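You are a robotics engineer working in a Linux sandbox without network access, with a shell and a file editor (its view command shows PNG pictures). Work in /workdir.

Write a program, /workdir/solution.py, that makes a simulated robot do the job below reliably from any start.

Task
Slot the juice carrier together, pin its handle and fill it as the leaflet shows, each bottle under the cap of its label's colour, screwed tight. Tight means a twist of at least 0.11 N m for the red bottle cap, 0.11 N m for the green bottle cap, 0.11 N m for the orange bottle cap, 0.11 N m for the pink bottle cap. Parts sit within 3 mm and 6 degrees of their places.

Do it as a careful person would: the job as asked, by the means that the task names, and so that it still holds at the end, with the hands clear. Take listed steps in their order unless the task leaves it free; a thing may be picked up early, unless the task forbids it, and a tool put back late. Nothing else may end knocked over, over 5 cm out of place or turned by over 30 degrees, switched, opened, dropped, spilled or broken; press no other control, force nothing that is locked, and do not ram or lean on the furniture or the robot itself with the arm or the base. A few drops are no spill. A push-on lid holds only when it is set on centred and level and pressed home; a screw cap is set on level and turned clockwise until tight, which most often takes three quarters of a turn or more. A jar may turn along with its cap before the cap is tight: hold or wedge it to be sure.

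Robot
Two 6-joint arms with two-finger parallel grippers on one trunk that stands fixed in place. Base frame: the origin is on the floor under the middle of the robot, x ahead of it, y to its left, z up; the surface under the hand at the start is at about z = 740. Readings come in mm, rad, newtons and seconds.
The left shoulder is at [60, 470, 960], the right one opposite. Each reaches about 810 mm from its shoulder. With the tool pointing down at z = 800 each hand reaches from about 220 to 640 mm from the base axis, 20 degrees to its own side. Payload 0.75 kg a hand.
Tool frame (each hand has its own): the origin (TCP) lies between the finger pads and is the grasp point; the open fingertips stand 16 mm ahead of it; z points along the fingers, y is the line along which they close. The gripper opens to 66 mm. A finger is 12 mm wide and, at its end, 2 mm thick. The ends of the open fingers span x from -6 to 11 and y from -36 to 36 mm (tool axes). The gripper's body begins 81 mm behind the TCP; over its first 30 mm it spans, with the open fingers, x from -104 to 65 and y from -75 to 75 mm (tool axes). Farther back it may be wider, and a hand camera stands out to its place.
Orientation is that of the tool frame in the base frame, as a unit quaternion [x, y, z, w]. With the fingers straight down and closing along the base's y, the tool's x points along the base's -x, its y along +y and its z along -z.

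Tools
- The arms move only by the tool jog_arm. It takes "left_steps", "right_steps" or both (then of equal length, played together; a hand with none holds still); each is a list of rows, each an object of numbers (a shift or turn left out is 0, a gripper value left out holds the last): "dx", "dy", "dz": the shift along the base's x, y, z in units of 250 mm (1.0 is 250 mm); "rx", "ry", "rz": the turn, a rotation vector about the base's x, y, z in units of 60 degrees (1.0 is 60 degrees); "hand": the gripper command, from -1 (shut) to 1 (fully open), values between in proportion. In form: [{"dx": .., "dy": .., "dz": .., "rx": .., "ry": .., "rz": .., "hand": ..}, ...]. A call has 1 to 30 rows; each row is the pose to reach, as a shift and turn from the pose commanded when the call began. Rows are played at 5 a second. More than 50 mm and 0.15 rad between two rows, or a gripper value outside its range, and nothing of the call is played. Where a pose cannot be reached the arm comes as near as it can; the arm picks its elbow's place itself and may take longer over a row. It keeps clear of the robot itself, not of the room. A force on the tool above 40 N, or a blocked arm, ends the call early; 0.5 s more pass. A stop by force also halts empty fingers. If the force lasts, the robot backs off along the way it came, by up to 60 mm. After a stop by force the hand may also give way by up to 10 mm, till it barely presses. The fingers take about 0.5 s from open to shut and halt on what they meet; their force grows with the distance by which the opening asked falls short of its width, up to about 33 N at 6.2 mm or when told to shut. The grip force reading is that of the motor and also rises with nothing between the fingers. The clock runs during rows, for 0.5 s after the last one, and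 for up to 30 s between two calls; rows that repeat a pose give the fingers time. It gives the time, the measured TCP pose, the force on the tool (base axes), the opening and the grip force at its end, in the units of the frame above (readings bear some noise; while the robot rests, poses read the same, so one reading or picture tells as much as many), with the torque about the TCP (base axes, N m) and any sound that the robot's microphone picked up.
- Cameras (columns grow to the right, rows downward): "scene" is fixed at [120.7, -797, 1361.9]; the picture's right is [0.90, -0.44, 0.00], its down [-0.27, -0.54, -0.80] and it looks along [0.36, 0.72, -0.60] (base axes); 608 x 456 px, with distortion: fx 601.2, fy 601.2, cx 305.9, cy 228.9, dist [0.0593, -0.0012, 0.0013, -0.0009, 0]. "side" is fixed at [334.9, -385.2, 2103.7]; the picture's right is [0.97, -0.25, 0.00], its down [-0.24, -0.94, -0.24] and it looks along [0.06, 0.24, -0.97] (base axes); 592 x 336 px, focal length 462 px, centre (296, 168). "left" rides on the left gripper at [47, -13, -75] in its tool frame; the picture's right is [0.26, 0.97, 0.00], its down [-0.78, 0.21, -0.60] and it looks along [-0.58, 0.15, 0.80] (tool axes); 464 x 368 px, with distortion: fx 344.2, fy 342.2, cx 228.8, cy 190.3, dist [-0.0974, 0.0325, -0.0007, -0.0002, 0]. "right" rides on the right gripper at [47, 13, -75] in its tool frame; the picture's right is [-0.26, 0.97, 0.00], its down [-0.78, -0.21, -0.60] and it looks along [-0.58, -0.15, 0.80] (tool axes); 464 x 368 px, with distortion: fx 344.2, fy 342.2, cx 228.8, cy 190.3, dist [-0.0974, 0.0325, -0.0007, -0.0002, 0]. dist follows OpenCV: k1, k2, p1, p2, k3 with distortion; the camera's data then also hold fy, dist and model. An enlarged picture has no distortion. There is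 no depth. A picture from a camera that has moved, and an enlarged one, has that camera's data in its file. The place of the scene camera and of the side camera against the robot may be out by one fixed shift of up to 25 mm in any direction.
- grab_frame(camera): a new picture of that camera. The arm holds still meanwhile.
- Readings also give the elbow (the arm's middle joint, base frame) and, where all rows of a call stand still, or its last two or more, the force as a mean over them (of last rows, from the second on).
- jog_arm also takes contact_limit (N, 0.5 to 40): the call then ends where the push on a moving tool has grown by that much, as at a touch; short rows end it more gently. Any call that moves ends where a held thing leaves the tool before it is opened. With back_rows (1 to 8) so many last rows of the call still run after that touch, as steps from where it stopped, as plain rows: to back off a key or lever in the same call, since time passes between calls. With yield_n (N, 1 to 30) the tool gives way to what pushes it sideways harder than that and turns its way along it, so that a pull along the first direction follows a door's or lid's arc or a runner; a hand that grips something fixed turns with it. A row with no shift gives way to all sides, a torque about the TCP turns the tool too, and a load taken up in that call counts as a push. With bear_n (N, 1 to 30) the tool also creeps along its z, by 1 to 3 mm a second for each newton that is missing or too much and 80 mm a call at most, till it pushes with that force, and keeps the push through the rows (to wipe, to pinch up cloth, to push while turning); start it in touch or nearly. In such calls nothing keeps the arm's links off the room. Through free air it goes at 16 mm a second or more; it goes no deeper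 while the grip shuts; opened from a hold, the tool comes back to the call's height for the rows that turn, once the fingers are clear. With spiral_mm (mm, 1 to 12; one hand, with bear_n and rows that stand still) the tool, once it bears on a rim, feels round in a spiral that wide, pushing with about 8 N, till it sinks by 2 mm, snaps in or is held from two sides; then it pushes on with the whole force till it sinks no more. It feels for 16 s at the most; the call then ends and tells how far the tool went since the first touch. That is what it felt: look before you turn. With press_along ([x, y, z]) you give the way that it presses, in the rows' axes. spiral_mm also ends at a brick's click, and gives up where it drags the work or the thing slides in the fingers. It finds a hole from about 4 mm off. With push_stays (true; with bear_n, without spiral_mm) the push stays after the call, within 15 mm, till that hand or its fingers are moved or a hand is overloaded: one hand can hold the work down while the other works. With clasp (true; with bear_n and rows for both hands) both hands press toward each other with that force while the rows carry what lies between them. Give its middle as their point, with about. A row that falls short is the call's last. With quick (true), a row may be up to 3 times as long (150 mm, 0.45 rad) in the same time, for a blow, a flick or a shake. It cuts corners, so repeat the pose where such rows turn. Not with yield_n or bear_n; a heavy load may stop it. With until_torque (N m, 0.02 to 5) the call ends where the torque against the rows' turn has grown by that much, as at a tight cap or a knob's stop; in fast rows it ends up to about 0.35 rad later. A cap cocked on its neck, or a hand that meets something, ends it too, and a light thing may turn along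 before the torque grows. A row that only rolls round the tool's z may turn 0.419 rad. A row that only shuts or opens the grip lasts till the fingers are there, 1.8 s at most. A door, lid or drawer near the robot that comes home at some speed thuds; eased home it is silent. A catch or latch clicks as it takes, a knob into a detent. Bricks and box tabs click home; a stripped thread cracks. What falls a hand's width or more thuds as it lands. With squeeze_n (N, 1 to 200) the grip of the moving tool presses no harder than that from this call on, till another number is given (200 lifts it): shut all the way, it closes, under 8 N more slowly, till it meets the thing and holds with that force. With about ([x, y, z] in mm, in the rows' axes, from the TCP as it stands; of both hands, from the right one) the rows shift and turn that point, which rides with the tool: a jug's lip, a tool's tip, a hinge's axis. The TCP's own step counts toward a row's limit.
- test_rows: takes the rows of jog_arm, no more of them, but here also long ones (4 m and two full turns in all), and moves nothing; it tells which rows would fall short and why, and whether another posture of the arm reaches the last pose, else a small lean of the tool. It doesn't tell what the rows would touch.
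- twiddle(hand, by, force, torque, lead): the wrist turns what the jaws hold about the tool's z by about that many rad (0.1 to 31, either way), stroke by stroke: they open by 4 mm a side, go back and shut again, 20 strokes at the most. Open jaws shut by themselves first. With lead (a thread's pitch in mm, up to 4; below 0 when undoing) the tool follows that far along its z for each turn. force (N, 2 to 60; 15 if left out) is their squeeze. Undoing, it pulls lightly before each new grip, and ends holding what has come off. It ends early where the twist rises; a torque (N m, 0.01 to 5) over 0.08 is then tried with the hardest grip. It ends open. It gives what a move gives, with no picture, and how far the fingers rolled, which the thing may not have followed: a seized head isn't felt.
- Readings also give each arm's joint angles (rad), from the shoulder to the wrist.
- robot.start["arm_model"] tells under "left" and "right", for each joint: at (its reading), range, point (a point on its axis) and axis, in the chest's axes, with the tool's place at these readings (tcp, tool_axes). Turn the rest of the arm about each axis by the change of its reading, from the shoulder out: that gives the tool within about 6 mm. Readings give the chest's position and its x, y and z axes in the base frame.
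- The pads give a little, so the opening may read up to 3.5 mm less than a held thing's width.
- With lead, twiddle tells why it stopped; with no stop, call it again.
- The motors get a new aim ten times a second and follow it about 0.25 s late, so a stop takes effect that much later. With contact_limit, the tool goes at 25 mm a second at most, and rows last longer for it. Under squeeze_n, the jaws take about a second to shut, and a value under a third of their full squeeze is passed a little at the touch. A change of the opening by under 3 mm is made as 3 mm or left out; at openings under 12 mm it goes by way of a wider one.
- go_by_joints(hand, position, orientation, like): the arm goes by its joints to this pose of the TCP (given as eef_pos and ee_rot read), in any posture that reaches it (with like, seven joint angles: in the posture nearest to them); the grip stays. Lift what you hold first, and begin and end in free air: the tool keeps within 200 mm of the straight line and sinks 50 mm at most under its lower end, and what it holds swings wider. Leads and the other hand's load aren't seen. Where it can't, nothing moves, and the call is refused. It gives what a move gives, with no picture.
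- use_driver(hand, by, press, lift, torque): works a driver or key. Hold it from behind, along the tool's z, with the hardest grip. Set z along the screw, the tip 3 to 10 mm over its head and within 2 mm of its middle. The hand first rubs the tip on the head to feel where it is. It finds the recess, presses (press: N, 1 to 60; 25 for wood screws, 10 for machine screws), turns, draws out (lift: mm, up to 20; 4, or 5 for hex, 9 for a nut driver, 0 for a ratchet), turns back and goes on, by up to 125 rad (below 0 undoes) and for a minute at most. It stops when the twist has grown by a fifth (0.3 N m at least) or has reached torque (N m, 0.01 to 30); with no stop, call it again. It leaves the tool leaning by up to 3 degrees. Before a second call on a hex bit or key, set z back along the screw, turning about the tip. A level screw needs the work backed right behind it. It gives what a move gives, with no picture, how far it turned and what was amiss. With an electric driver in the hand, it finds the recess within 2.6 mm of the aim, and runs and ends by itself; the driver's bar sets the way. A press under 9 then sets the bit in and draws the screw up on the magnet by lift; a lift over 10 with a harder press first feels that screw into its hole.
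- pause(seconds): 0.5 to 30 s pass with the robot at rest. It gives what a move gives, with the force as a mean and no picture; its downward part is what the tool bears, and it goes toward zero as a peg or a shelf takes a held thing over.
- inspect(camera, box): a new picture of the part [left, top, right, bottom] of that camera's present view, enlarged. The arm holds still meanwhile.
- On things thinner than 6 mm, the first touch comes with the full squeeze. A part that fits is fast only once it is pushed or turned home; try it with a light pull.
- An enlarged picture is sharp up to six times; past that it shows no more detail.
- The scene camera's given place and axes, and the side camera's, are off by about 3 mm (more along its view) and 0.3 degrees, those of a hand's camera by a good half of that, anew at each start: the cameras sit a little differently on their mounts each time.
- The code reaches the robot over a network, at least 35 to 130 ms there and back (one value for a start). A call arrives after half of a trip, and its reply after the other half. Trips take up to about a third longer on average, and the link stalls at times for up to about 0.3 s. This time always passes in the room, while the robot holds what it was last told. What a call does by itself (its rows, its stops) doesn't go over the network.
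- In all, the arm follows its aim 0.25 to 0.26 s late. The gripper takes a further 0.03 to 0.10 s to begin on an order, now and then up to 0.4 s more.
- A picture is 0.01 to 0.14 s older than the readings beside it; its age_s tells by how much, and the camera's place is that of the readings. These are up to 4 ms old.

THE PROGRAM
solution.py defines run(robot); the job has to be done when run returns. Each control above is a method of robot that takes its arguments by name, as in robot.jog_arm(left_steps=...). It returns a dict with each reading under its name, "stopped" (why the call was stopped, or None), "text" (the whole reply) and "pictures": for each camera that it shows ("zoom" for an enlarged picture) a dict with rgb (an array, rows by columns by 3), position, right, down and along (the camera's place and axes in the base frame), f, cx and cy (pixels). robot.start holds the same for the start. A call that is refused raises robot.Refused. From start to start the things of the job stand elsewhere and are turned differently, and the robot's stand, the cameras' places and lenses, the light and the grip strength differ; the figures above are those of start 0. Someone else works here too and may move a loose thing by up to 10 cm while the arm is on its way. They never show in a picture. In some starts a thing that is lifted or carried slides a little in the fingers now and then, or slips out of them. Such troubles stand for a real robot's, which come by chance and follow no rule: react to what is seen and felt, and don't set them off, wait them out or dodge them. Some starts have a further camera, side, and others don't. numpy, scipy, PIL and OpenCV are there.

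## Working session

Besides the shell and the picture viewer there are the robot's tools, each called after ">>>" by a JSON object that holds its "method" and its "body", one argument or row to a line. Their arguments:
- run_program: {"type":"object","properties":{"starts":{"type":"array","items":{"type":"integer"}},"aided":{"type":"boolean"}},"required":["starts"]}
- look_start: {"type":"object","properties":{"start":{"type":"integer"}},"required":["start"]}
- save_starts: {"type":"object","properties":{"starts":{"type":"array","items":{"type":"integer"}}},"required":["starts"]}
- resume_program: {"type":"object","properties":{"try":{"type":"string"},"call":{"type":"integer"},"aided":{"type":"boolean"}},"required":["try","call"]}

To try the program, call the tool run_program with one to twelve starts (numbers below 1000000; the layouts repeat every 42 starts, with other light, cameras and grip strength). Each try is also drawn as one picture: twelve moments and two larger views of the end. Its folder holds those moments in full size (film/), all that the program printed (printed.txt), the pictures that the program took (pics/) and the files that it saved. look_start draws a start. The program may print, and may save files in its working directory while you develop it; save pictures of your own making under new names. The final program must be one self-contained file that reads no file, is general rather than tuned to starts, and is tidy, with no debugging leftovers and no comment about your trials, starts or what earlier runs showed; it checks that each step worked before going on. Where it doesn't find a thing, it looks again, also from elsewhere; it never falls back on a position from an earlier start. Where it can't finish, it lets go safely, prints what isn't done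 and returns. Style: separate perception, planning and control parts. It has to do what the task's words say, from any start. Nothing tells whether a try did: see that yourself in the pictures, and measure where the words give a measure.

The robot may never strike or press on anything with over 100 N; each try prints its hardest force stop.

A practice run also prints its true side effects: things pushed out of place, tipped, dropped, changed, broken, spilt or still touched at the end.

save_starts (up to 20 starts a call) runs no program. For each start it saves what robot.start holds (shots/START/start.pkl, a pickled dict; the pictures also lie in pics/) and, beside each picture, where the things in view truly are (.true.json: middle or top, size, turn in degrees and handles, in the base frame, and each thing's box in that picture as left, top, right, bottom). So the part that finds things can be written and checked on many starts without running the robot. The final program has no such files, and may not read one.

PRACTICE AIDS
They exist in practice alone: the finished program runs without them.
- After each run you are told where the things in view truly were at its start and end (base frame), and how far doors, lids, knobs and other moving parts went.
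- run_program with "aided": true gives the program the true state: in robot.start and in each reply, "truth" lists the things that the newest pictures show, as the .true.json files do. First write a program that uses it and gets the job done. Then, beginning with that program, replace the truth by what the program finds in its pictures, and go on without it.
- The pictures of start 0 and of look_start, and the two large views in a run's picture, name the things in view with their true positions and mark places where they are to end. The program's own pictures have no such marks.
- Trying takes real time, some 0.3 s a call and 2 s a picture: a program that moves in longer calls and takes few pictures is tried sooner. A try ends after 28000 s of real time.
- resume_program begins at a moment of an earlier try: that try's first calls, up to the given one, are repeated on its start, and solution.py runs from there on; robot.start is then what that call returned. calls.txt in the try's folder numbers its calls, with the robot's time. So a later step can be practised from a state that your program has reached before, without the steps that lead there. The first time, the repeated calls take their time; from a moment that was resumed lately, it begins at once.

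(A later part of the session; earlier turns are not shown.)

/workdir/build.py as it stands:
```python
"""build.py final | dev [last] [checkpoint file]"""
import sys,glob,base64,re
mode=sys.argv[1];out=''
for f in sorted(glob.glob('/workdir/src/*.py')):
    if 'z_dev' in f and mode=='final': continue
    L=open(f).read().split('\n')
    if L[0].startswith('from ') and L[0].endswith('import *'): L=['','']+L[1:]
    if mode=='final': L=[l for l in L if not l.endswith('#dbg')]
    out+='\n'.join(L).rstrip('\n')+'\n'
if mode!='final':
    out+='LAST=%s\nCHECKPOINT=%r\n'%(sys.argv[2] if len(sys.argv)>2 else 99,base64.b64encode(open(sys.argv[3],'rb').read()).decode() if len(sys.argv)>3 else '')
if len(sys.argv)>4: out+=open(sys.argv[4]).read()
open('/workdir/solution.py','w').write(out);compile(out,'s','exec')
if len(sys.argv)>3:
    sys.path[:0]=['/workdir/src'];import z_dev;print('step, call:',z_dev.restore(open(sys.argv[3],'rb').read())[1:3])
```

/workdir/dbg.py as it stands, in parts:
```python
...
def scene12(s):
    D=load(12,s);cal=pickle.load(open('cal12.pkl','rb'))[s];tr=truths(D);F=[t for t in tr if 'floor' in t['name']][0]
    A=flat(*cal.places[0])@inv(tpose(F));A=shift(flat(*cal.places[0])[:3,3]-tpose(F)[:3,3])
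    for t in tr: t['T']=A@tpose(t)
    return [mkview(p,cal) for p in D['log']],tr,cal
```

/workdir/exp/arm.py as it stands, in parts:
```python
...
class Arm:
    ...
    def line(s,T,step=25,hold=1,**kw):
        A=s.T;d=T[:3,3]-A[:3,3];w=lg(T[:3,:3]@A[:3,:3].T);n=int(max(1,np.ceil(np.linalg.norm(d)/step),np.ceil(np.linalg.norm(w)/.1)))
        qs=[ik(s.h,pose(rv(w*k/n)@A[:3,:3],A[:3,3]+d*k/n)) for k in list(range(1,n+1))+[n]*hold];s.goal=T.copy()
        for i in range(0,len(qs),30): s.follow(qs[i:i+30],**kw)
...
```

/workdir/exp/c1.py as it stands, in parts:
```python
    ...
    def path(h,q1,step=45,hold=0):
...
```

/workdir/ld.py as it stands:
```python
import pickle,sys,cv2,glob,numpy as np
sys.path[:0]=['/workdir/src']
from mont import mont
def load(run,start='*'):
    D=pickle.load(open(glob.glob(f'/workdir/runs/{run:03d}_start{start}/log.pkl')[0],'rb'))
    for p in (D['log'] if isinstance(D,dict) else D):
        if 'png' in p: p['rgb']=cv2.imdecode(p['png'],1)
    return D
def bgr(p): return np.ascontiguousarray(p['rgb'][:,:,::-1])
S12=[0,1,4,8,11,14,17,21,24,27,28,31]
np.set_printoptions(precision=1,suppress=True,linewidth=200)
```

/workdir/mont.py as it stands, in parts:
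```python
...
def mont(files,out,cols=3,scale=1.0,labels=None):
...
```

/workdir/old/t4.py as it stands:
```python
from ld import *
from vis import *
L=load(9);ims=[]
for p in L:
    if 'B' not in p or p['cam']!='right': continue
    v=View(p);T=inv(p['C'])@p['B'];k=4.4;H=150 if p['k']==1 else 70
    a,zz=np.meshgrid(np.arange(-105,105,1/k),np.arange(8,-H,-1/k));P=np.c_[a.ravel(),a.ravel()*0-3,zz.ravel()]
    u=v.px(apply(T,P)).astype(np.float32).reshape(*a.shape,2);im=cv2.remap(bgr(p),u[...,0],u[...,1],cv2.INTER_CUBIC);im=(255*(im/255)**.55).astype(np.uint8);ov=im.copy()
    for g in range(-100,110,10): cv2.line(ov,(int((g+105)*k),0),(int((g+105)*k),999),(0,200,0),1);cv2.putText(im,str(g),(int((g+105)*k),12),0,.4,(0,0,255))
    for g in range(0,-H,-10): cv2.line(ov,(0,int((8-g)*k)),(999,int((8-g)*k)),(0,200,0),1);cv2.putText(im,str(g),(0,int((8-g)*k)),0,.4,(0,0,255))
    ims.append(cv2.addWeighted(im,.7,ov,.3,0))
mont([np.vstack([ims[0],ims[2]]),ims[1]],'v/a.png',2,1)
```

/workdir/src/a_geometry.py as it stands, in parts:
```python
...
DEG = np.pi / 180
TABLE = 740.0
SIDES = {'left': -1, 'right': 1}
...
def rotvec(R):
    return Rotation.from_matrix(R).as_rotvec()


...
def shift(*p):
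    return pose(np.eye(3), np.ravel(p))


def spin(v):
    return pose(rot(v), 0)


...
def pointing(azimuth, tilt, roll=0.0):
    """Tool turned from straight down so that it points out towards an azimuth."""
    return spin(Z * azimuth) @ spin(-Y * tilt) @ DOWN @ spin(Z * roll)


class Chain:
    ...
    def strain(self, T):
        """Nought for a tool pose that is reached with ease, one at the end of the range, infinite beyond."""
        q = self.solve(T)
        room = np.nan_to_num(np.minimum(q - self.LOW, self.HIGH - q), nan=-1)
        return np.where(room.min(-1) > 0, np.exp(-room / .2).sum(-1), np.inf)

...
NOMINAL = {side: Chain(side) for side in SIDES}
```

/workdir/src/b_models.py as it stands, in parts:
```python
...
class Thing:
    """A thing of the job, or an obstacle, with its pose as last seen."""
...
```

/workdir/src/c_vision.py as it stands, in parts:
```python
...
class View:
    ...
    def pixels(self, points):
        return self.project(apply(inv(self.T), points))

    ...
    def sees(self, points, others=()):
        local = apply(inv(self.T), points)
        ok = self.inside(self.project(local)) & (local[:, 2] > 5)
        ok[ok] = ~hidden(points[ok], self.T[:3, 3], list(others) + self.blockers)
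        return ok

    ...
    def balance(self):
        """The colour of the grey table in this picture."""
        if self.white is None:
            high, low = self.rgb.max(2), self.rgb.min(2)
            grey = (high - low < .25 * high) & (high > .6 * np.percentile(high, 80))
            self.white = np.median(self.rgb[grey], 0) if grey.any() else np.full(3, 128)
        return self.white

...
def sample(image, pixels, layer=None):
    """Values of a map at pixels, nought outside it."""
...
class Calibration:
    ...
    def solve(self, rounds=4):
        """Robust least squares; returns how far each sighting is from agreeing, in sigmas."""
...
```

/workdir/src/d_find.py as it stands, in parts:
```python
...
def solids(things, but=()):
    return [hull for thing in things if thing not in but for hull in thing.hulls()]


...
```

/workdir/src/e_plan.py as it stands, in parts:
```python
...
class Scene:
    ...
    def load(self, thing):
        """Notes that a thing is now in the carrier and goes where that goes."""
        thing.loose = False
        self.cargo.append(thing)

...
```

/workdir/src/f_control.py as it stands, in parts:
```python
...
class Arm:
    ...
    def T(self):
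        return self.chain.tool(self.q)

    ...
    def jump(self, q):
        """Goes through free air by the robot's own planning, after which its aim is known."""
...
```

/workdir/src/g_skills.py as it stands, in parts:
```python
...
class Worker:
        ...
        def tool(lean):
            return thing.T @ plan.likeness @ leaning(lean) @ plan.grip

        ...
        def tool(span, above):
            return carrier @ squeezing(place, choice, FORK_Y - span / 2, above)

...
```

View /workdir/runs/017_start4/film.png

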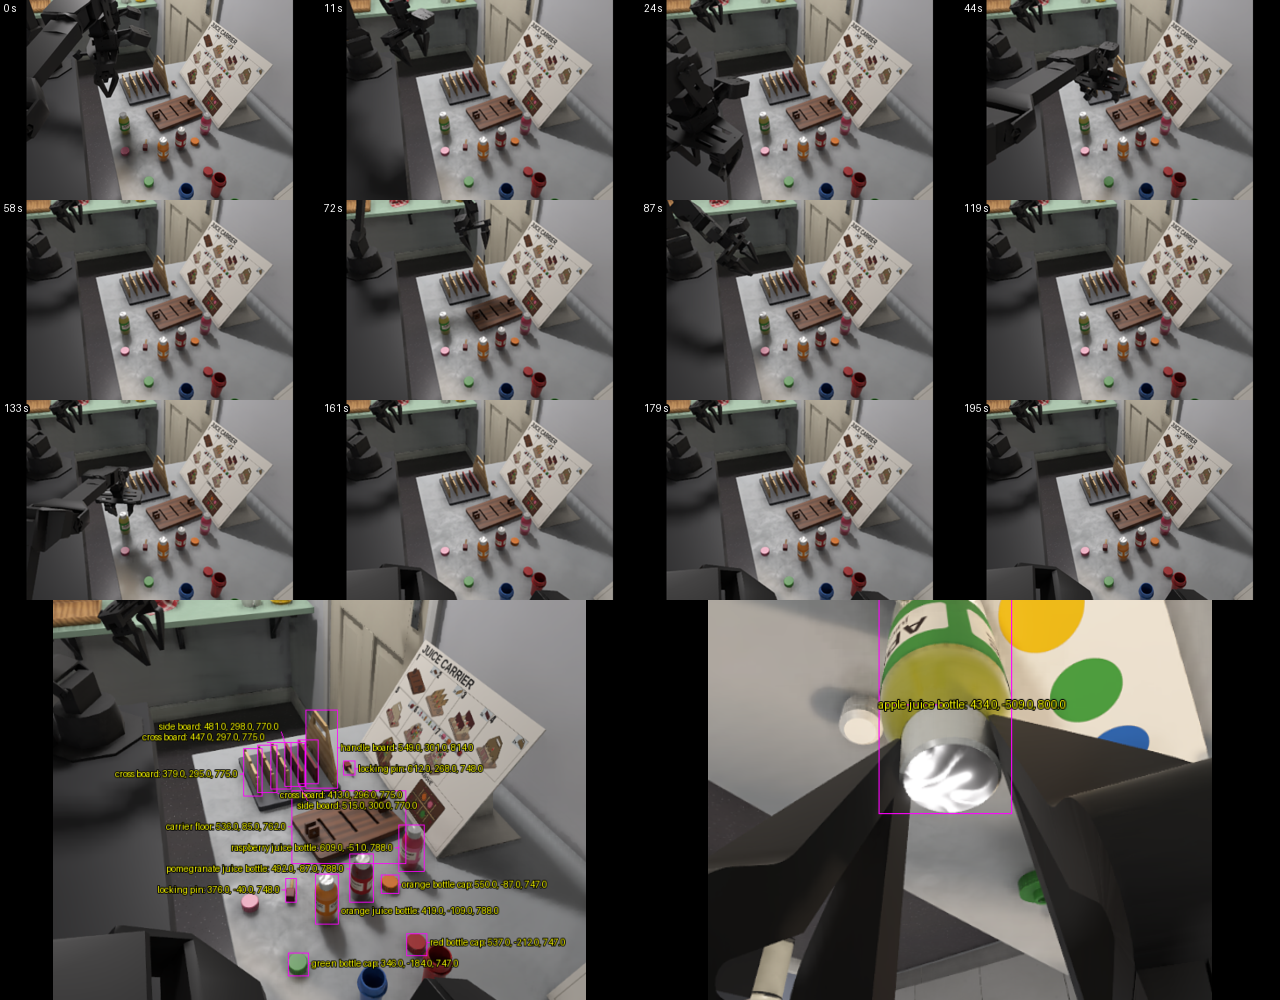

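```bash
cd /workdir; cat src/c_vision.py
```

```text
from b_models import *
# ======================================================================== perception: pictures


def spread(mm, degrees):
    """Expected error of a pose, per axis of a twist."""
    return np.r_[np.broadcast_to(mm, 3), np.broadcast_to(degrees, 3) * DEG]


def hidden(points, eye, hulls):
    """Which points have a solid between them and the eye."""
    out = np.zeros(len(points), bool)
    sights = eye - points
    lengths = np.linalg.norm(sights, axis=1)
    for hull in hulls:
        offset = hull.centre - points
        along = np.clip((offset * sights).sum(1) / lengths, 0, lengths)
        near = np.flatnonzero(~out & ((offset ** 2).sum(1) - along ** 2 < hull.radius ** 2))
        if len(near):
            depth = -(points[near] @ hull.planes[:, :3].T + hull.planes[:, 3] + .2)
            rate = sights[near] @ hull.planes[:, :3].T
            t = depth / np.where(np.abs(rate) < 1e-9, 1e-9, rate)
            entering = rate <= -1e-9
            out[near] = np.where(entering, t, 0).max(1).clip(0) < np.where(entering, 1, t).min(1).clip(None, 1)
    return out


# Colours after white balance: range of hue (degrees), of saturation, and of value against the table's.
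COLOURS = {'red': ((-7, 9), (.2, 1), (.1, 9)), 'pink': ((-40, -8), (.2, 1), (.3, 9)),
           'orange': ((20, 34), (.56, 1), (.4, 9)), 'green': ((50, 135), (.2, 1), (.2, 9)),
           'brown': ((13, 26), (.2, .6), (.15, 1.1)), 'wood': ((27, 42), (.18, .54), (.2, 9)),
           'plain': ((-999, 999), (-1, .16), (.55, 9)), 'vivid': ((-999, 999), (.3, 1), (.25, 9))}


class View:
    """One picture, the pose of its camera, and the solids of the robot in front of it."""

    def __init__(self, picture, camera, joints=None):
        self.camera, self.joints, self.white, self.posture = camera, joints, None, {}
        self.rgb = np.ascontiguousarray(picture['rgb'][..., :3])
        self.size = np.array(self.rgb.shape[1::-1])
        self.f = np.array([picture['f'], picture.get('fy') or picture['f']])
        self.c = np.array([picture['cx'], picture['cy']]) - .5
        self.dist = np.zeros(5) if picture.get('dist') is None else np.array(picture['dist'], float)
        U, _, V = np.linalg.svd(np.c_[picture['right'], picture['down'], picture['along']])
        self.given = self.T = pose(U @ V, picture['position'])
        self.blockers = []
        self.doubt = spread(.3, .1)
        self.image = cv2.GaussianBlur(np.log(self.rgb.astype(np.float32) + 20), (0, 0), .6)
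        self._directions, self._hsv, self._colours = None, None, {}

    def project(self, points):
        """Pixels of points given in the camera's frame."""
        u = points[..., :2] / np.maximum(points[..., 2:], 1e-3)
        k1, k2, p1, p2, k3 = self.dist
        x, y = u[..., :1].clip(-2, 2), u[..., 1:].clip(-2, 2)
        r = np.minimum(x * x + y * y, 1.5)
        skew = np.concatenate([2 * p1 * x * y + p2 * (r + 2 * x * x), p1 * (r + 2 * y * y) + 2 * p2 * x * y], -1)
        return (u * (1 + r * (k1 + r * (k2 + r * k3))) + skew) * self.f + self.c

    def pixels(self, points):
        return self.project(apply(inv(self.T), points))

    def inside(self, pixels, border=3):
        return ((pixels > border) & (pixels < self.size - 1 - border)).all(-1)

    def scale(self, point):
        """Pixels per mm at a point."""
        return self.f[0] / max(apply(inv(self.T), point)[2], 20)

    def sees(self, points, others=()):
        local = apply(inv(self.T), points)
        ok = self.inside(self.project(local)) & (local[:, 2] > 5)
        ok[ok] = ~hidden(points[ok], self.T[:3, 3], list(others) + self.blockers)
        return ok

    def marks(self, shape, T, others=()):
        """The marks of a shape, in its own frame, that the picture should show."""
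        eye = apply(inv(T), self.T[:3, 3])
        marks = shape.marks(eye)
        sight = unit(eye - marks[:, :3])
        marks = marks[np.maximum((sight * marks[:, 6:9]).sum(1), (sight * marks[:, 9:12]).sum(1)) > 0]
        marks = marks[~hidden(marks[:, :3], eye, shape.hulls)]
        return marks[self.sees(apply(T, marks[:, :3]), others)]

    def normals(self, marks, T):
        """Pixels of marks and the picture's directions across them; T leads into the camera's frame."""
        points = apply(T, marks[:, :3])
        pixels = self.project(points)
        along = unit(self.project(points + .1 * marks[:, 3:6] @ T[:3, :3].T) - pixels)
        return pixels, along[:, ::-1] * [-1, 1]

    def edges_near(self, pixels, normals, radius):
        """Offsets and trust of the four strongest edges across each mark."""
        t = np.arange(-radius - 1, radius + 1.01, .5)
        profile = 0
        for aside in (-1.5, 0, 1.5):
            grid = (pixels + aside * normals[:, ::-1] * [-1, 1])[:, None] + t[:, None] * normals[:, None]
            profile = profile + cv2.remap(self.image, grid.astype(np.float32), None, cv2.INTER_LINEAR,
                                          borderMode=cv2.BORDER_REPLICATE) / 3
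        change = profile[:, 2:] - profile[:, :-2]
        grey = change.mean(2)
        g = np.sqrt(grey ** 2 + 4 * ((change - grey[..., None]) ** 2).mean(2))
        before, here, after = g[:, :-2], g[:, 1:-1], g[:, 2:]
        peak = (here > before) & (here >= after)
        offset = np.where(peak, t[2:-2] + .25 * (before - after) / np.minimum(before - 2 * here + after, -1e-9), 0)
        best = np.argsort(-here * peak, 1)[:, :4]
        strength = np.take_along_axis(here * peak, best, 1)
        trust = strength ** 2 / (strength ** 2 + .04 ** 2) * np.sqrt(strength / (strength[:, :1] + 1e-6))
        return np.take_along_axis(offset, best, 1), trust

    def blocked(self):
        """Mask of the pixels that the robot covers."""
        mask = np.zeros(self.rgb.shape[:2], np.uint8)
        for hull in self.blockers:
            points = apply(inv(self.T), hull.points)
            points = points[(points[:, 2] > 5) & (np.abs(points[:, :2]).max(1) < 4 * points[:, 2])]
            if len(points) > 2:
                outline = cv2.convexHull(self.project(points).clip(-9999, 9999).astype(np.int32))
                cv2.fillConvexPoly(mask, outline, 1)
        return cv2.dilate(mask, np.ones((11, 11))) > 0

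    def balance(self):
        """The colour of the grey table in this picture."""
        if self.white is None:
            high, low = self.rgb.max(2), self.rgb.min(2)
            grey = (high - low < .25 * high) & (high > .6 * np.percentile(high, 80))
            self.white = np.median(self.rgb[grey], 0) if grey.any() else np.full(3, 128)
        return self.white

    def colour(self, name):
        """How well each pixel has a colour, from 0 to 1."""
        if self._hsv is None:
            rgb = cv2.GaussianBlur(self.rgb.astype(np.float32), (0, 0), .8) / self.balance()
            hue, saturation, value = cv2.split(cv2.cvtColor(np.float32(rgb), cv2.COLOR_RGB2HSV))
            self._hsv = wrap(hue - 90, 360) + 90, saturation * value / (value + .1), value
        if name not in self._colours:
            self._colours[name] = np.min([(np.minimum(channel - low, high - channel) / soft + .5).clip(0, 1)
                                          for channel, (low, high), soft
                                          in zip(self._hsv, COLOURS[name], (4, .08, .15))], 0)
        return self._colours[name]

    def directions(self, blur):
        """For eight directions, how near each pixel is to an edge that faces that way."""
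        if self._directions is None:
            gx, gy = (cv2.Sobel(self.image, cv2.CV_32F, dx, 1 - dx, scale=1 / 8) for dx in (1, 0))

            def product(a, b):
                return 4 * (a * b).mean(2) - 3 * a.mean(2) * b.mean(2)

            xx, yy, xy = product(gx, gx), product(gy, gy), product(gx, gy)
            cosine, sine = np.array([xx - yy, 2 * xy]) / (xx + yy + .03 ** 2)
            self._directions = [np.float32(np.maximum(cosine * np.cos(a) + sine * np.sin(a), 0) ** 2)
                                for a in np.arange(8) * np.pi / 4]
        blocked, kernel = self.blocked(), np.ones((2 * int(blur / 2) + 1,) * 2)
        maps = np.array([cv2.GaussianBlur(cv2.dilate(m, kernel), (0, 0), blur) for m in self._directions])
        maps -= maps[:, ~blocked].mean() if not blocked.all() else 0
        maps[:, blocked] = 0
        return maps


def sample(image, pixels, layer=None):
    """Values of a map at pixels, nought outside it."""
    height, width = image.shape[-2:]
    x, y = np.moveaxis(np.rint(pixels.clip(-1, 9999)).astype(int), -1, 0)
    inside = (x >= 0) & (y >= 0) & (x < width) & (y < height)
    index = (y.clip(0, height - 1), x.clip(0, width - 1))
    return inside * image[index if layer is None else (layer,) + index]


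def seek(views, shape, T, axes, others=(), pivot=np.zeros(3)):
    """The pose whose edges the pictures bear out best; axes holds the values to try per axis of a twist."""
    offsets = np.array(list(itertools.product(*[np.atleast_1d(a) for a in axes])), float)
    turns = Rotation.from_rotvec(offsets[:, 3:]).as_matrix()
    step = max([np.diff(a).min() for a in axes[:3] if np.size(a) > 1] + [1.0])
    score = np.zeros(len(offsets))
    for view in views:
        marks = view.marks(shape, T, others)
        if len(marks) < 8:
            continue
        marks = marks[::len(marks) // 150 + 1]
        into = inv(view.T) @ T
        normals = view.normals(marks, into)[1]
        layers = np.rint(np.arctan2(normals[:, 1], normals[:, 0]) / (np.pi / 8)).astype(int) % 8
        maps = view.directions(np.clip(.5 * step * view.scale(T[:3, 3]), 1, 8))
        for rows in np.array_split(np.arange(len(offsets)), len(offsets) // 2000 + 1):
            points = (marks[:, :3] - pivot) @ turns[rows].transpose(0, 2, 1) + offsets[rows, None, :3] + pivot
            score[rows] += sample(maps, view.project(apply(into, points)), layers) @ marks[:, 12]
    return T @ shift(pivot) @ twist(offsets[score.argmax()]) @ shift(-pivot)


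def steps(reach, step):
    count = int(np.ceil(reach / step))
    return np.arange(-count, count + 1) * step


class Fit:
    """One shape to be fitted: its pose, how far that may be out, and how well it then matches."""

    def __init__(self, shape, T, doubt, seen_by=None):
        self.shape, self.T, self.doubt, self.seen_by = shape, T, doubt, seen_by
        self.match, self.count, self.covariance = 0.0, 0, np.diag(doubt ** 2)


def align(views, fits, others=(), reach=3.0):
    """Moves shapes and cameras, each within its doubt, till the edges match; reach is in mm."""
    doubts = np.concatenate([item.doubt for item in fits + views])
    starts = [item.T for item in fits + views]
    x = np.zeros(len(doubts))
    for share in (1, .6, .35, .2, .1):
        solids = [[h.moved(fit.T) for h in fit.shape.hulls] for fit in fits]
        pairs = []
        for (i, fit), (j, view) in itertools.product(enumerate(fits), enumerate(views, len(fits))):
            if fit.seen_by is None or view in fit.seen_by:
                rest = [h for k, hulls in enumerate(solids) if k != i for h in hulls]
                marks = view.marks(fit.shape, fit.T, rest + list(others))
                if len(marks):
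                    pixels, normals = view.normals(marks, inv(view.T) @ fit.T)
                    scale = view.scale(apply(fit.T, marks[:, :3].mean(0)))
                    radius = np.ceil(np.clip(reach * share * scale, max(2, .5 * scale), 30))
                    pairs.append((i, j, marks, pixels, normals, radius, scale,
                                  *view.edges_near(pixels, normals, radius)))
        for _ in range(3):
            H, b = np.eye(len(x)), -x
            matched = np.zeros((len(fits), 2))
            for i, j, marks, pixels, normals, radius, scale, offsets, trust in pairs:
                fit, view = fits[i], views[j - len(fits)]
                T = inv(view.T) @ fit.T
                points = apply(T, marks[:, :3])
                misses = offsets - ((view.project(points) - pixels) * normals).sum(1, keepdims=True)
                belief = trust * np.exp(-.5 * (misses / (radius / 3)) ** 2)
                belief /= belief.sum(1, keepdims=True) + .1
                weight = belief.sum(1)
                miss = (belief * misses).sum(1) / (weight + 1e-9)
                matched[i] += (weight > .5) @ marks[:, 12], marks[:, 12].sum()
                weight = weight * marks[:, 12] / (1.2 ** 2 + (.5 * scale) ** 2)
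                g = normals * view.f
                g = np.c_[g, -(g * points[:, :2]).sum(1) / points[:, 2]] / points[:, 2:]
                own = g @ T[:3, :3]
                index = np.r_[6 * i:6 * i + 6, 6 * j:6 * j + 6]
                J = np.c_[own, np.cross(marks[:, :3], own), -g, -np.cross(points, g)] * doubts[index]
                H[np.ix_(index, index)] += J.T @ (J * weight[:, None])
                b[index] += J.T @ (weight * miss)
            x = x + np.linalg.solve(H, b)
            for item, start, change in zip(fits + views, starts, (x * doubts).reshape(-1, 6)):
                item.T = start @ twist(change)
    covariance = np.linalg.inv(H) * np.outer(doubts, doubts)
    for i, fit in enumerate(fits):
        fit.count = matched[i, 1]
        fit.match = matched[i, 0] / max(fit.count, 10)
        fit.covariance = covariance[6 * i:6 * i + 6, 6 * i:6 * i + 6]
    for view, start in zip(views, starts[len(fits):]):
        view.T = start


class Calibration:
    """Errors of the arms and true places of the cameras, found from sightings of the carrier."""

    ARM_DOUBT = np.r_[.02, .008, .008, .045, .03, .045, spread([5, 5, 3], [.3, .3, .01]), spread(1.3, .2)]
    FIXED_DOUBT = spread(15, .35)

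    def __init__(self):
        self.errors = {side: np.zeros(18) for side in SIDES}
        self.chains = dict(NOMINAL)
        self.places, self.sightings = [], []

    def camera_pose(self, camera, given, joints):
        """Where a camera truly is: a fixed one from its given pose, a hand's from the arm's joints."""
        if camera not in SIDES:
            return given @ twist(self.errors.setdefault(camera, np.zeros(6)))
        return self.chains[camera].tool(joints) @ self.chains[camera].mount

    def count(self, camera):
        return sum(sighting[0] == camera for sighting in self.sightings)

    def add(self, view, fit):
        """Notes a free fit of the carrier, which stands at the last of the places."""
        noise = spread(.35, .12) if view.camera in SIDES else spread(.2, .05)
        root = np.linalg.cholesky(np.linalg.inv(fit.covariance + np.diag(noise ** 2))).T
        self.sightings.append((view.camera, view.given, view.joints, len(self.places) - 1, inv(view.T) @ fit.T, root))

    def solve(self, rounds=4):
        """Robust least squares; returns how far each sighting is from agreeing, in sigmas."""
        cameras = list(self.errors)
        starts = dict(zip(cameras, np.cumsum([0] + [len(self.errors[c]) for c in cameras])))
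        prior = np.concatenate([self.ARM_DOUBT if c in SIDES else self.FIXED_DOUBT for c in cameras])
        size = len(prior) + 3 * len(self.places)
        for _ in range(rounds):
            H, b, misses = np.eye(size) * 1e-5, np.zeros(size), []
            H[:len(prior), :len(prior)] += np.diag(prior ** -2)
            b[:len(prior)] = -np.concatenate([self.errors[c] for c in cameras]) / prior ** 2
            for camera, given, joints, place, seen, root in self.sightings:
                C, P = self.camera_pose(camera, given, joints), flat(*self.places[place])
                motions = motions_of(C, P[:3, 3])
                if camera in SIDES:
                    chain = self.chains[camera]
                    motions = np.vstack([chain.jacobian(joints, P[:3, 3]).T, motions_of(chain.foot, P[:3, 3]), motions])
                J = np.zeros((size, 6))
                J[starts[camera]:][:len(motions)] = motions
                J[len(prior) + 3 * place:][:3] = -np.eye(6)[[0, 1, 5]]
                J = root @ (J.reshape(-1, 3) @ P[:3, :3]).reshape(size, 6).T
                miss = root @ untwist(inv(P) @ C @ seen)
                misses.append(np.linalg.norm(miss) / 6 ** .5)
                weight = 1 / (1 + (misses[-1] / 3) ** 2)
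                H += weight * J.T @ J
                b -= weight * J.T @ miss
            change = np.linalg.solve(H, b)
            for c in cameras:
                self.errors[c] = self.errors[c] + change[starts[c]:][:len(self.errors[c])]
            self.chains.update({side: Chain(side, self.errors[side]) for side in SIDES})
            self.places = list(self.places + change[len(prior):].reshape(-1, 3))
        return np.array(misses)


def motions_of(frame, point):
    """How a point and its axes move under each of the six twists of a frame that carries it."""
    axes = frame[:3, :3].T
    return np.block([[axes, 0 * axes], [np.cross(axes, point - frame[:3, 3]), axes]])
```

```bash
cd /workdir; cat dbg.py; cat t4.py; ls old; tail -8 runs/017_start11/calls.txt | cut -c1-600; ls runs/017_start4/pics | head -50 | tr '\n' ' '
```

```text
from ld import *
from c_vision import *
def mkview(p,cal):
    h=p['cam'];v=View(p,h);v.p=p;v.joints=NOMINAL[h].solve(v.given@inv(NOMINAL[h].mount)) if h in SIDES else None;repose(v,cal);return v
def repose(v,cal):
    h=v.camera;v.T=cal.camera_pose(h,v.given,v.joints)
    if h in SIDES: v.blockers=[f.moved(v.T@inv(cal.chains[h].mount)).grown(1.5) for f in fingers(v.p['r'][h+'_gripper_width'])]
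def draw(v,items,k=2,im=None,col=(0,255,0),others=(),gamma=1):
    if im is None: im=cv2.resize(np.ascontiguousarray(v.rgb[:,:,::-1]),None,fx=k,fy=k,interpolation=cv2.INTER_CUBIC);im=(255*(im/255)**gamma).astype(np.uint8)
    for sh,T in items:
        m=v.marks(sh,T,others)
        for u in v.pixels(apply(T,m[:,:3])): cv2.circle(im,tuple(np.round((u+.5)*k-.5).astype(int)),0 if k<2 else 1,col,-1)
    return im
def truths(D):
    out=[]
    for t in list(D['truth'])+[t for p in D['log'] for t in p['reply'].get('truth',[])]:
        if not any(o['name']==t['name'] and o['centre']==t['centre'] for o in out): out.append(t)
    return out
def tpose(t): return flat(*t['centre'][:2],t['yaw']*DEG,t['foot_top_z'][0])
def scene12(s):
    D=load(12,s);cal=pickle.load(open('cal12.pkl','rb'))[s];tr=truths(D);F=[t for t in tr if 'floor' in t['name']][0]
    A=flat(*cal.places[0])@inv(tpose(F));A=shift(flat(*cal.places[0])[:3,3]-tpose(F)[:3,3])
    for t in tr: t['T']=A@tpose(t)
    return [mkview(p,cal) for p in D['log']],tr,cal
from dbg import *
from d_find import *
import time
ims=[]
for s in (map(int,sys.argv[1:]) if sys.argv[1:] else S12):
    V,tr,cal=scene12(s);t0=time.time();F=flat(*cal.places[0])
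    things=[Thing('floor',F)];R=find_rack(V,solids(things));things+=R;b=[t for t in tr if 'handle' in t['name']][0];print(s,'rack %.1f'%gap(b['T'],R[-1].T),end=' ')
    L=find_leaflet([v for v in V if v.p['tag']!='calib'],solids(things));print('leaf',L.T[:2,3],'%.2f'%refine(V,L,solids(things)),end=' ');things.append(L)
    for kind,cols in (('bottle',['green','orange','pink','red']),('cap',['green','orange','pink','red']),('pin',[None]*2)):
        for c in cols:
            t,m=find_loose(V,kind,c,solids(things))
            k=min([o for o in tr if kind in o['name'].split()[-1]],key=lambda o:gap(o['T'],t.T));d=inv(k['T']@shift(0,-15.5*(kind=='pin'),0))@t.T
            print('%.0f:%.0f'%(m*100,np.linalg.norm(d[:2,3]))+('/%.0f'%(yaw_of(d)/DEG) if kind=='pin' else ''),end=' ');things.append(t)
    print('label %.2f'%label_side(V,F,solids(things)),'table',np.array(find_table(V,things)),end=' ');things+=find_strangers(V,things);print(len(things)-19,'%.0fs'%(time.time()-t0))
    im=draw(V[0],[(t.shape,t.T) for t in things],1)
    for t in things[19:]:
        for u in V[0].pixels(t.hulls()[0].points): cv2.circle(im,tuple(u.astype(int)),0,(255,0,255))
    ims.append(im)
    pickle.dump(dict(things=[(t.kind,t.T,t.colour) for t in things],table=find_table(V,[t for t in things if t.kind!='stranger']),errors=cal.errors),open(f'old/world{s}.pkl','wb'))
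mont([ims[i] for i in(0,2,6,7,8,10)],'v/a.png',3,1)
cal12.pkl
src1
t1.pkl
t1.py
t2.pkl
t2.py
t3.py
t4.py
t5.py
t6.py
t7.py
t8.py
world0.pkl
world1.pkl
world11.pkl
world14.pkl
world17.pkl
world21.pkl
world24.pkl
world27.pkl
world28.pkl
world31.pkl
world4.pkl
world8.pkl
316 444.7 s jog_arm
317 444.8 s grab_frame
318 445.0 s inspect
319 446.9 s jog_arm
320 448.3 s jog_arm
321 449.6 s jog_arm
322 450.6 s jog_arm
323 452.5 s jog_arm
000_left.json 000_left.png 000_right.json 000_right.png 000_scene.json 000_scene.png 000_side.json 000_side.png 003_scene.json 003_scene.png 004_side.json 004_side.png 006_left.json 006_left.png 008_left.json 008_left.png 011_left.json 011_left.png 013_left.json 013_left.png 017_right.json 017_right.png 019_right.json 019_right.png 021_right.json 021_right.png 024_right.json 024_right.png 026_right.json 026_right.png 029_right.json 029_right.png 031_right.json 031_right.png 034_right.json 034_right.png 036_right.json 036_right.png 039_right.json 039_right.png 041_right.json 041_right.png 044_right.json 044_right.png 046_right.json 046_right.png 051_left.json 051_left.png 054_left.json 054_left.png 
```

```bash
cd /workdir; cat > t9.py <<'E'
from dbg import *
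from d_find import *
ims=[]
for s in S12:
    V,tr,cal=scene12(s);W=pickle.load(open(f'old/world{s}.pkl','rb'));things=[Thing(k,T,c) for k,T,c in W['things']]
    xs,ys=np.arange(780,150,-3.),np.arange(450,-650,-3.)
    P=np.stack(np.broadcast_arrays(xs[:,None],ys[None],TABLE),-1);pts=P.reshape(-1,3);oth=solids([t for t in things if t.kind!='stranger'])
    acc=[];
    for v in V:
        if v.p['tag']=='calib': continue
        ok=v.sees(pts,oth);px=v.pixels(pts);c=np.stack([sample(v.rgb[...,k].astype(float)/v.balance()[k],px) for k in range(3)],-1);c[~ok]=np.nan;acc.append(c)
    im=np.nan_to_num(np.nanmedian(acc,0)).reshape(P.shape);im=(im*170).clip(0,255).astype(np.uint8)[...,::-1].copy();cv2.putText(im,str(s),(3,14),0,.5,(0,255,255))
    for y in(-300,-400,-500): cv2.line(im,(int((450-y)/3),200),(int((450-y)/3),210),(0,255,255))
    ims.append(im)
mont(ims,'v/a.png',4,1)
E
python t9.py 2>&1 | grep -v Warn | tail -3
```

```text
  im=np.nan_to_num(np.nanmedian(acc,0)).reshape(P.shape);im=(im*170).clip(0,255).astype(np.uint8)[...,::-1].copy();cv2.putText(im,str(s),(3,14),0,.5,(0,255,255))
```

View /workdir/v/a.png

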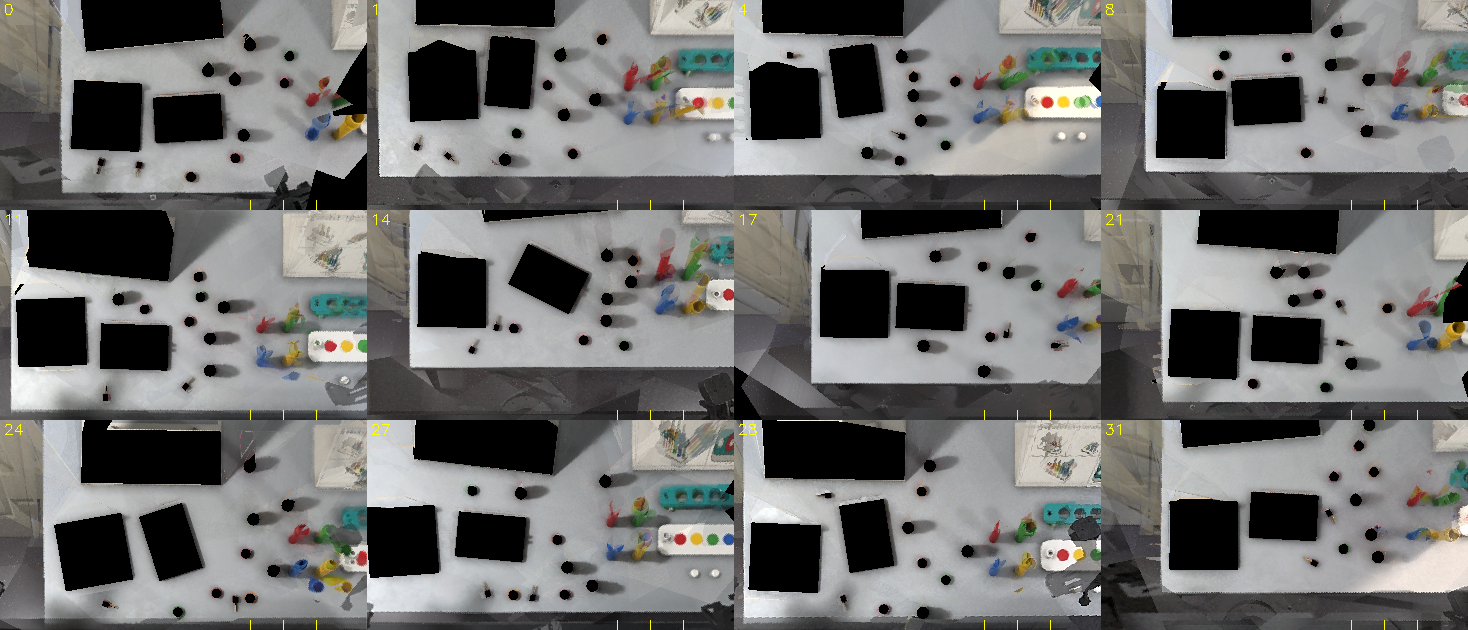

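```bash
cd /workdir; cat > exp/body.py <<'E'
def experiment(job):
    rng=np.random.default_rng(1);out=[]
    for arm in job.arms.values(): arm.jump(np.array([.4,-.75,2.26,0,1.41,0]))
    for side,arm in job.arms.items():
        s=SIDES[side];ch=NOMINAL[side];arm.jump(ch.solve(shift(380,-s*200,950)@pointing(s*.6,0)))
        n=0
        while n<110:
            y=-s*rng.uniform(-130,480);z=rng.uniform(745,830);az=np.arctan2(y-ch.shoulder[1],250)+rng.uniform(-2.9,2.9);R=pointing(az,rng.uniform(-.1,.7),rng.choice([0,np.pi]))@spin(X*rng.uniform(-.3,.3))
            Ts=np.array([shift(x,y,z)@R for x in np.arange(330,180,-6.)])
            ok=np.isfinite(ch.strain(Ts))
            if not ok[:16].all(): continue
            Ts=Ts[:np.argmin(ok) if not ok.all() else len(ok)];n+=1
            q0=arm.q;q1=ch.solve(shift(60,0,80)@Ts[0])
            if not np.isfinite(q1).all(): continue
            P=[ch.tool(q0+(q1-q0)*t) for t in (.25,.5,.75,1)]+list(Ts)
            rows=[dict(zip(('dx','dy','dz','rx','ry','rz'),np.r_[(T[:3,3]-arm.sent[:3,3])/250,rotvec(T[:3,:3]@arm.sent[:3,:3].T)/(60*DEG)].tolist())) for T in P]
            try: r=job.link.robot.r.test_rows(**{side+'_steps':rows})
            except Exception as e: print('ref',e);continue
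            out.append((side,np.array(P),r['text']))
            if n<4: print(r['text'],r.keys())
        arm.jump(np.array([.4,-.75,2.26,0,1.41,0]))
    open('body.bin','wb').write(pickle.dumps(out))
E
python - <<'E'
import sys;sys.path[:0]=['/workdir']
s=open('/workdir/build.py').read().replace("if len(sys.argv)>3 else ''","if len(sys.argv)>3 and sys.argv[3] else ''").replace("if len(sys.argv)>3:\n","if len(sys.argv)>3 and sys.argv[3]:\n");open('/workdir/build.py','w').write(s)
E
python build.py dev 99 '' exp/body.py
```

```text
(no output)
```

>>> {"method": "run_program", "body": {
  "starts": [0],
  "aided": true
}}

```text
start 0: the program ran to its end; ended at 23 s after 212 calls; force stops 0; side effects: none; picture: runs/018_start0/film.png
truly, at the start (base frame, mm): carrier floor middle [427.0, -112.0, 762.0], turned -86.0 degrees; cross board middle [348.0, 137.0, 775.0], turned -93.0 degrees; cross board middle [382.0, 135.0, 775.0], turned -93.0 degrees; cross board middle [416.0, 134.0, 775.0], turned -93.0 degrees; side board middle [450.0, 132.0, 770.0], turned -93.0 degrees; side board middle [484.0, 130.0, 770.0], turned -93.0 degrees; handle board middle [518.0, 129.0, 814.0], turned -93.0 degrees; locking pin middle [284.0, 150.0, 748.0], turned 75.0 degrees; locking pin middle [274.0, 37.0, 748.0], turned 81.0 degrees; pomegranate juice bottle middle [376.0, -278.0, 788.0], turned -139.0 degrees; apple juice bottle middle [569.0, -172.0, 788.0], turned -121.0 degrees; orange juice bottle middle [645.0, -298.0, 788.0], turned 25.0 degrees; raspberry juice bottle middle [543.0, -253.0, 788.0], turned -7.0 degrees; red bottle cap middle [309.0, -254.0, 747.0], turned 153.0 degrees; green bottle cap middle [612.0, -416.0, 747.0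], turned 26.0 degrees; orange bottle cap middle [253.0, -120.0, 747.0], turned 63.0 degrees
truly, at the end (base frame, mm): carrier floor middle [427.0, -112.0, 762.0], turned -86.0 degrees; cross board middle [348.0, 137.0, 775.0], turned -93.0 degrees; cross board middle [382.0, 135.0, 775.0], turned -93.0 degrees; cross board middle [416.0, 134.0, 775.0], turned -93.0 degrees; side board middle [450.0, 132.0, 770.0], turned -93.0 degrees; side board middle [484.0, 130.0, 770.0], turned -93.0 degrees; handle board middle [518.0, 129.0, 814.0], turned -93.0 degrees; locking pin middle [284.0, 150.0, 748.0], turned 75.0 degrees; locking pin middle [274.0, 37.0, 748.0], turned 81.0 degrees; pomegranate juice bottle middle [376.0, -278.0, 788.0], turned -139.0 degrees; apple juice bottle middle [569.0, -172.0, 788.0], turned -121.0 degrees; orange juice bottle middle [645.0, -298.0, 788.0], turned 25.0 degrees; raspberry juice bottle middle [543.0, -253.0, 788.0], turned -7.0 degrees; red bottle cap middle [309.0, -254.0, 747.0], turned 153.0 degrees; green bottle cap middle [612.0, -416.0, 747.0], turned 26.0 degrees; orange bottle cap middle [253.0, -120.0, 747.0], turned 63.0 degrees
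left hand would fall short: row 28, 29 (row 28: the arm would meet the robot's body; short by 7.0 mm and 0.0 rad; no clear posture reaches the last pose from here) dict_keys(['stopped', 'text', 'left hand would fall short', 'truth', 'pictures'])
left hand would fall short: row 27, 28 (row 27: the arm would meet the robot's body; short by 6.0 mm and 0.0 rad; no clear posture reaches the last pose from here) dict_keys(['stopped', 'text', 'left hand would fall short', 'truth', 'pictures'])
left hand would fall short: row 22, 23, 24, 25, 26, 27, 28, 29 (row 22: the arm would meet the robot's body; short by 9.0 mm and 0.0 rad; no clear posture reaches the last pose from here) dict_keys(['stopped', 'text', 'left hand would fall short', 'truth', 'pictures'])
right hand would fall short: row 27, 28, 29 (row 27: the arm would meet the robot's body; short by 7.0 mm and 0.0 rad; no clear posture reaches the last pose from here) dict_keys(['stopped', 'text', 'right hand would fall short', 'truth', 'pictures'])
right hand would fall short: row 20, 21, 22, 23, 24, 25, 26, 27, 28, 29 (row 20: the arm would meet the robot's body; short by 7.0 mm and 0.0 rad; no clear posture reaches the last pose from here) dict_keys(['stopped', 'text', 'right hand would fall short', 'truth', 'pictures'])
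```

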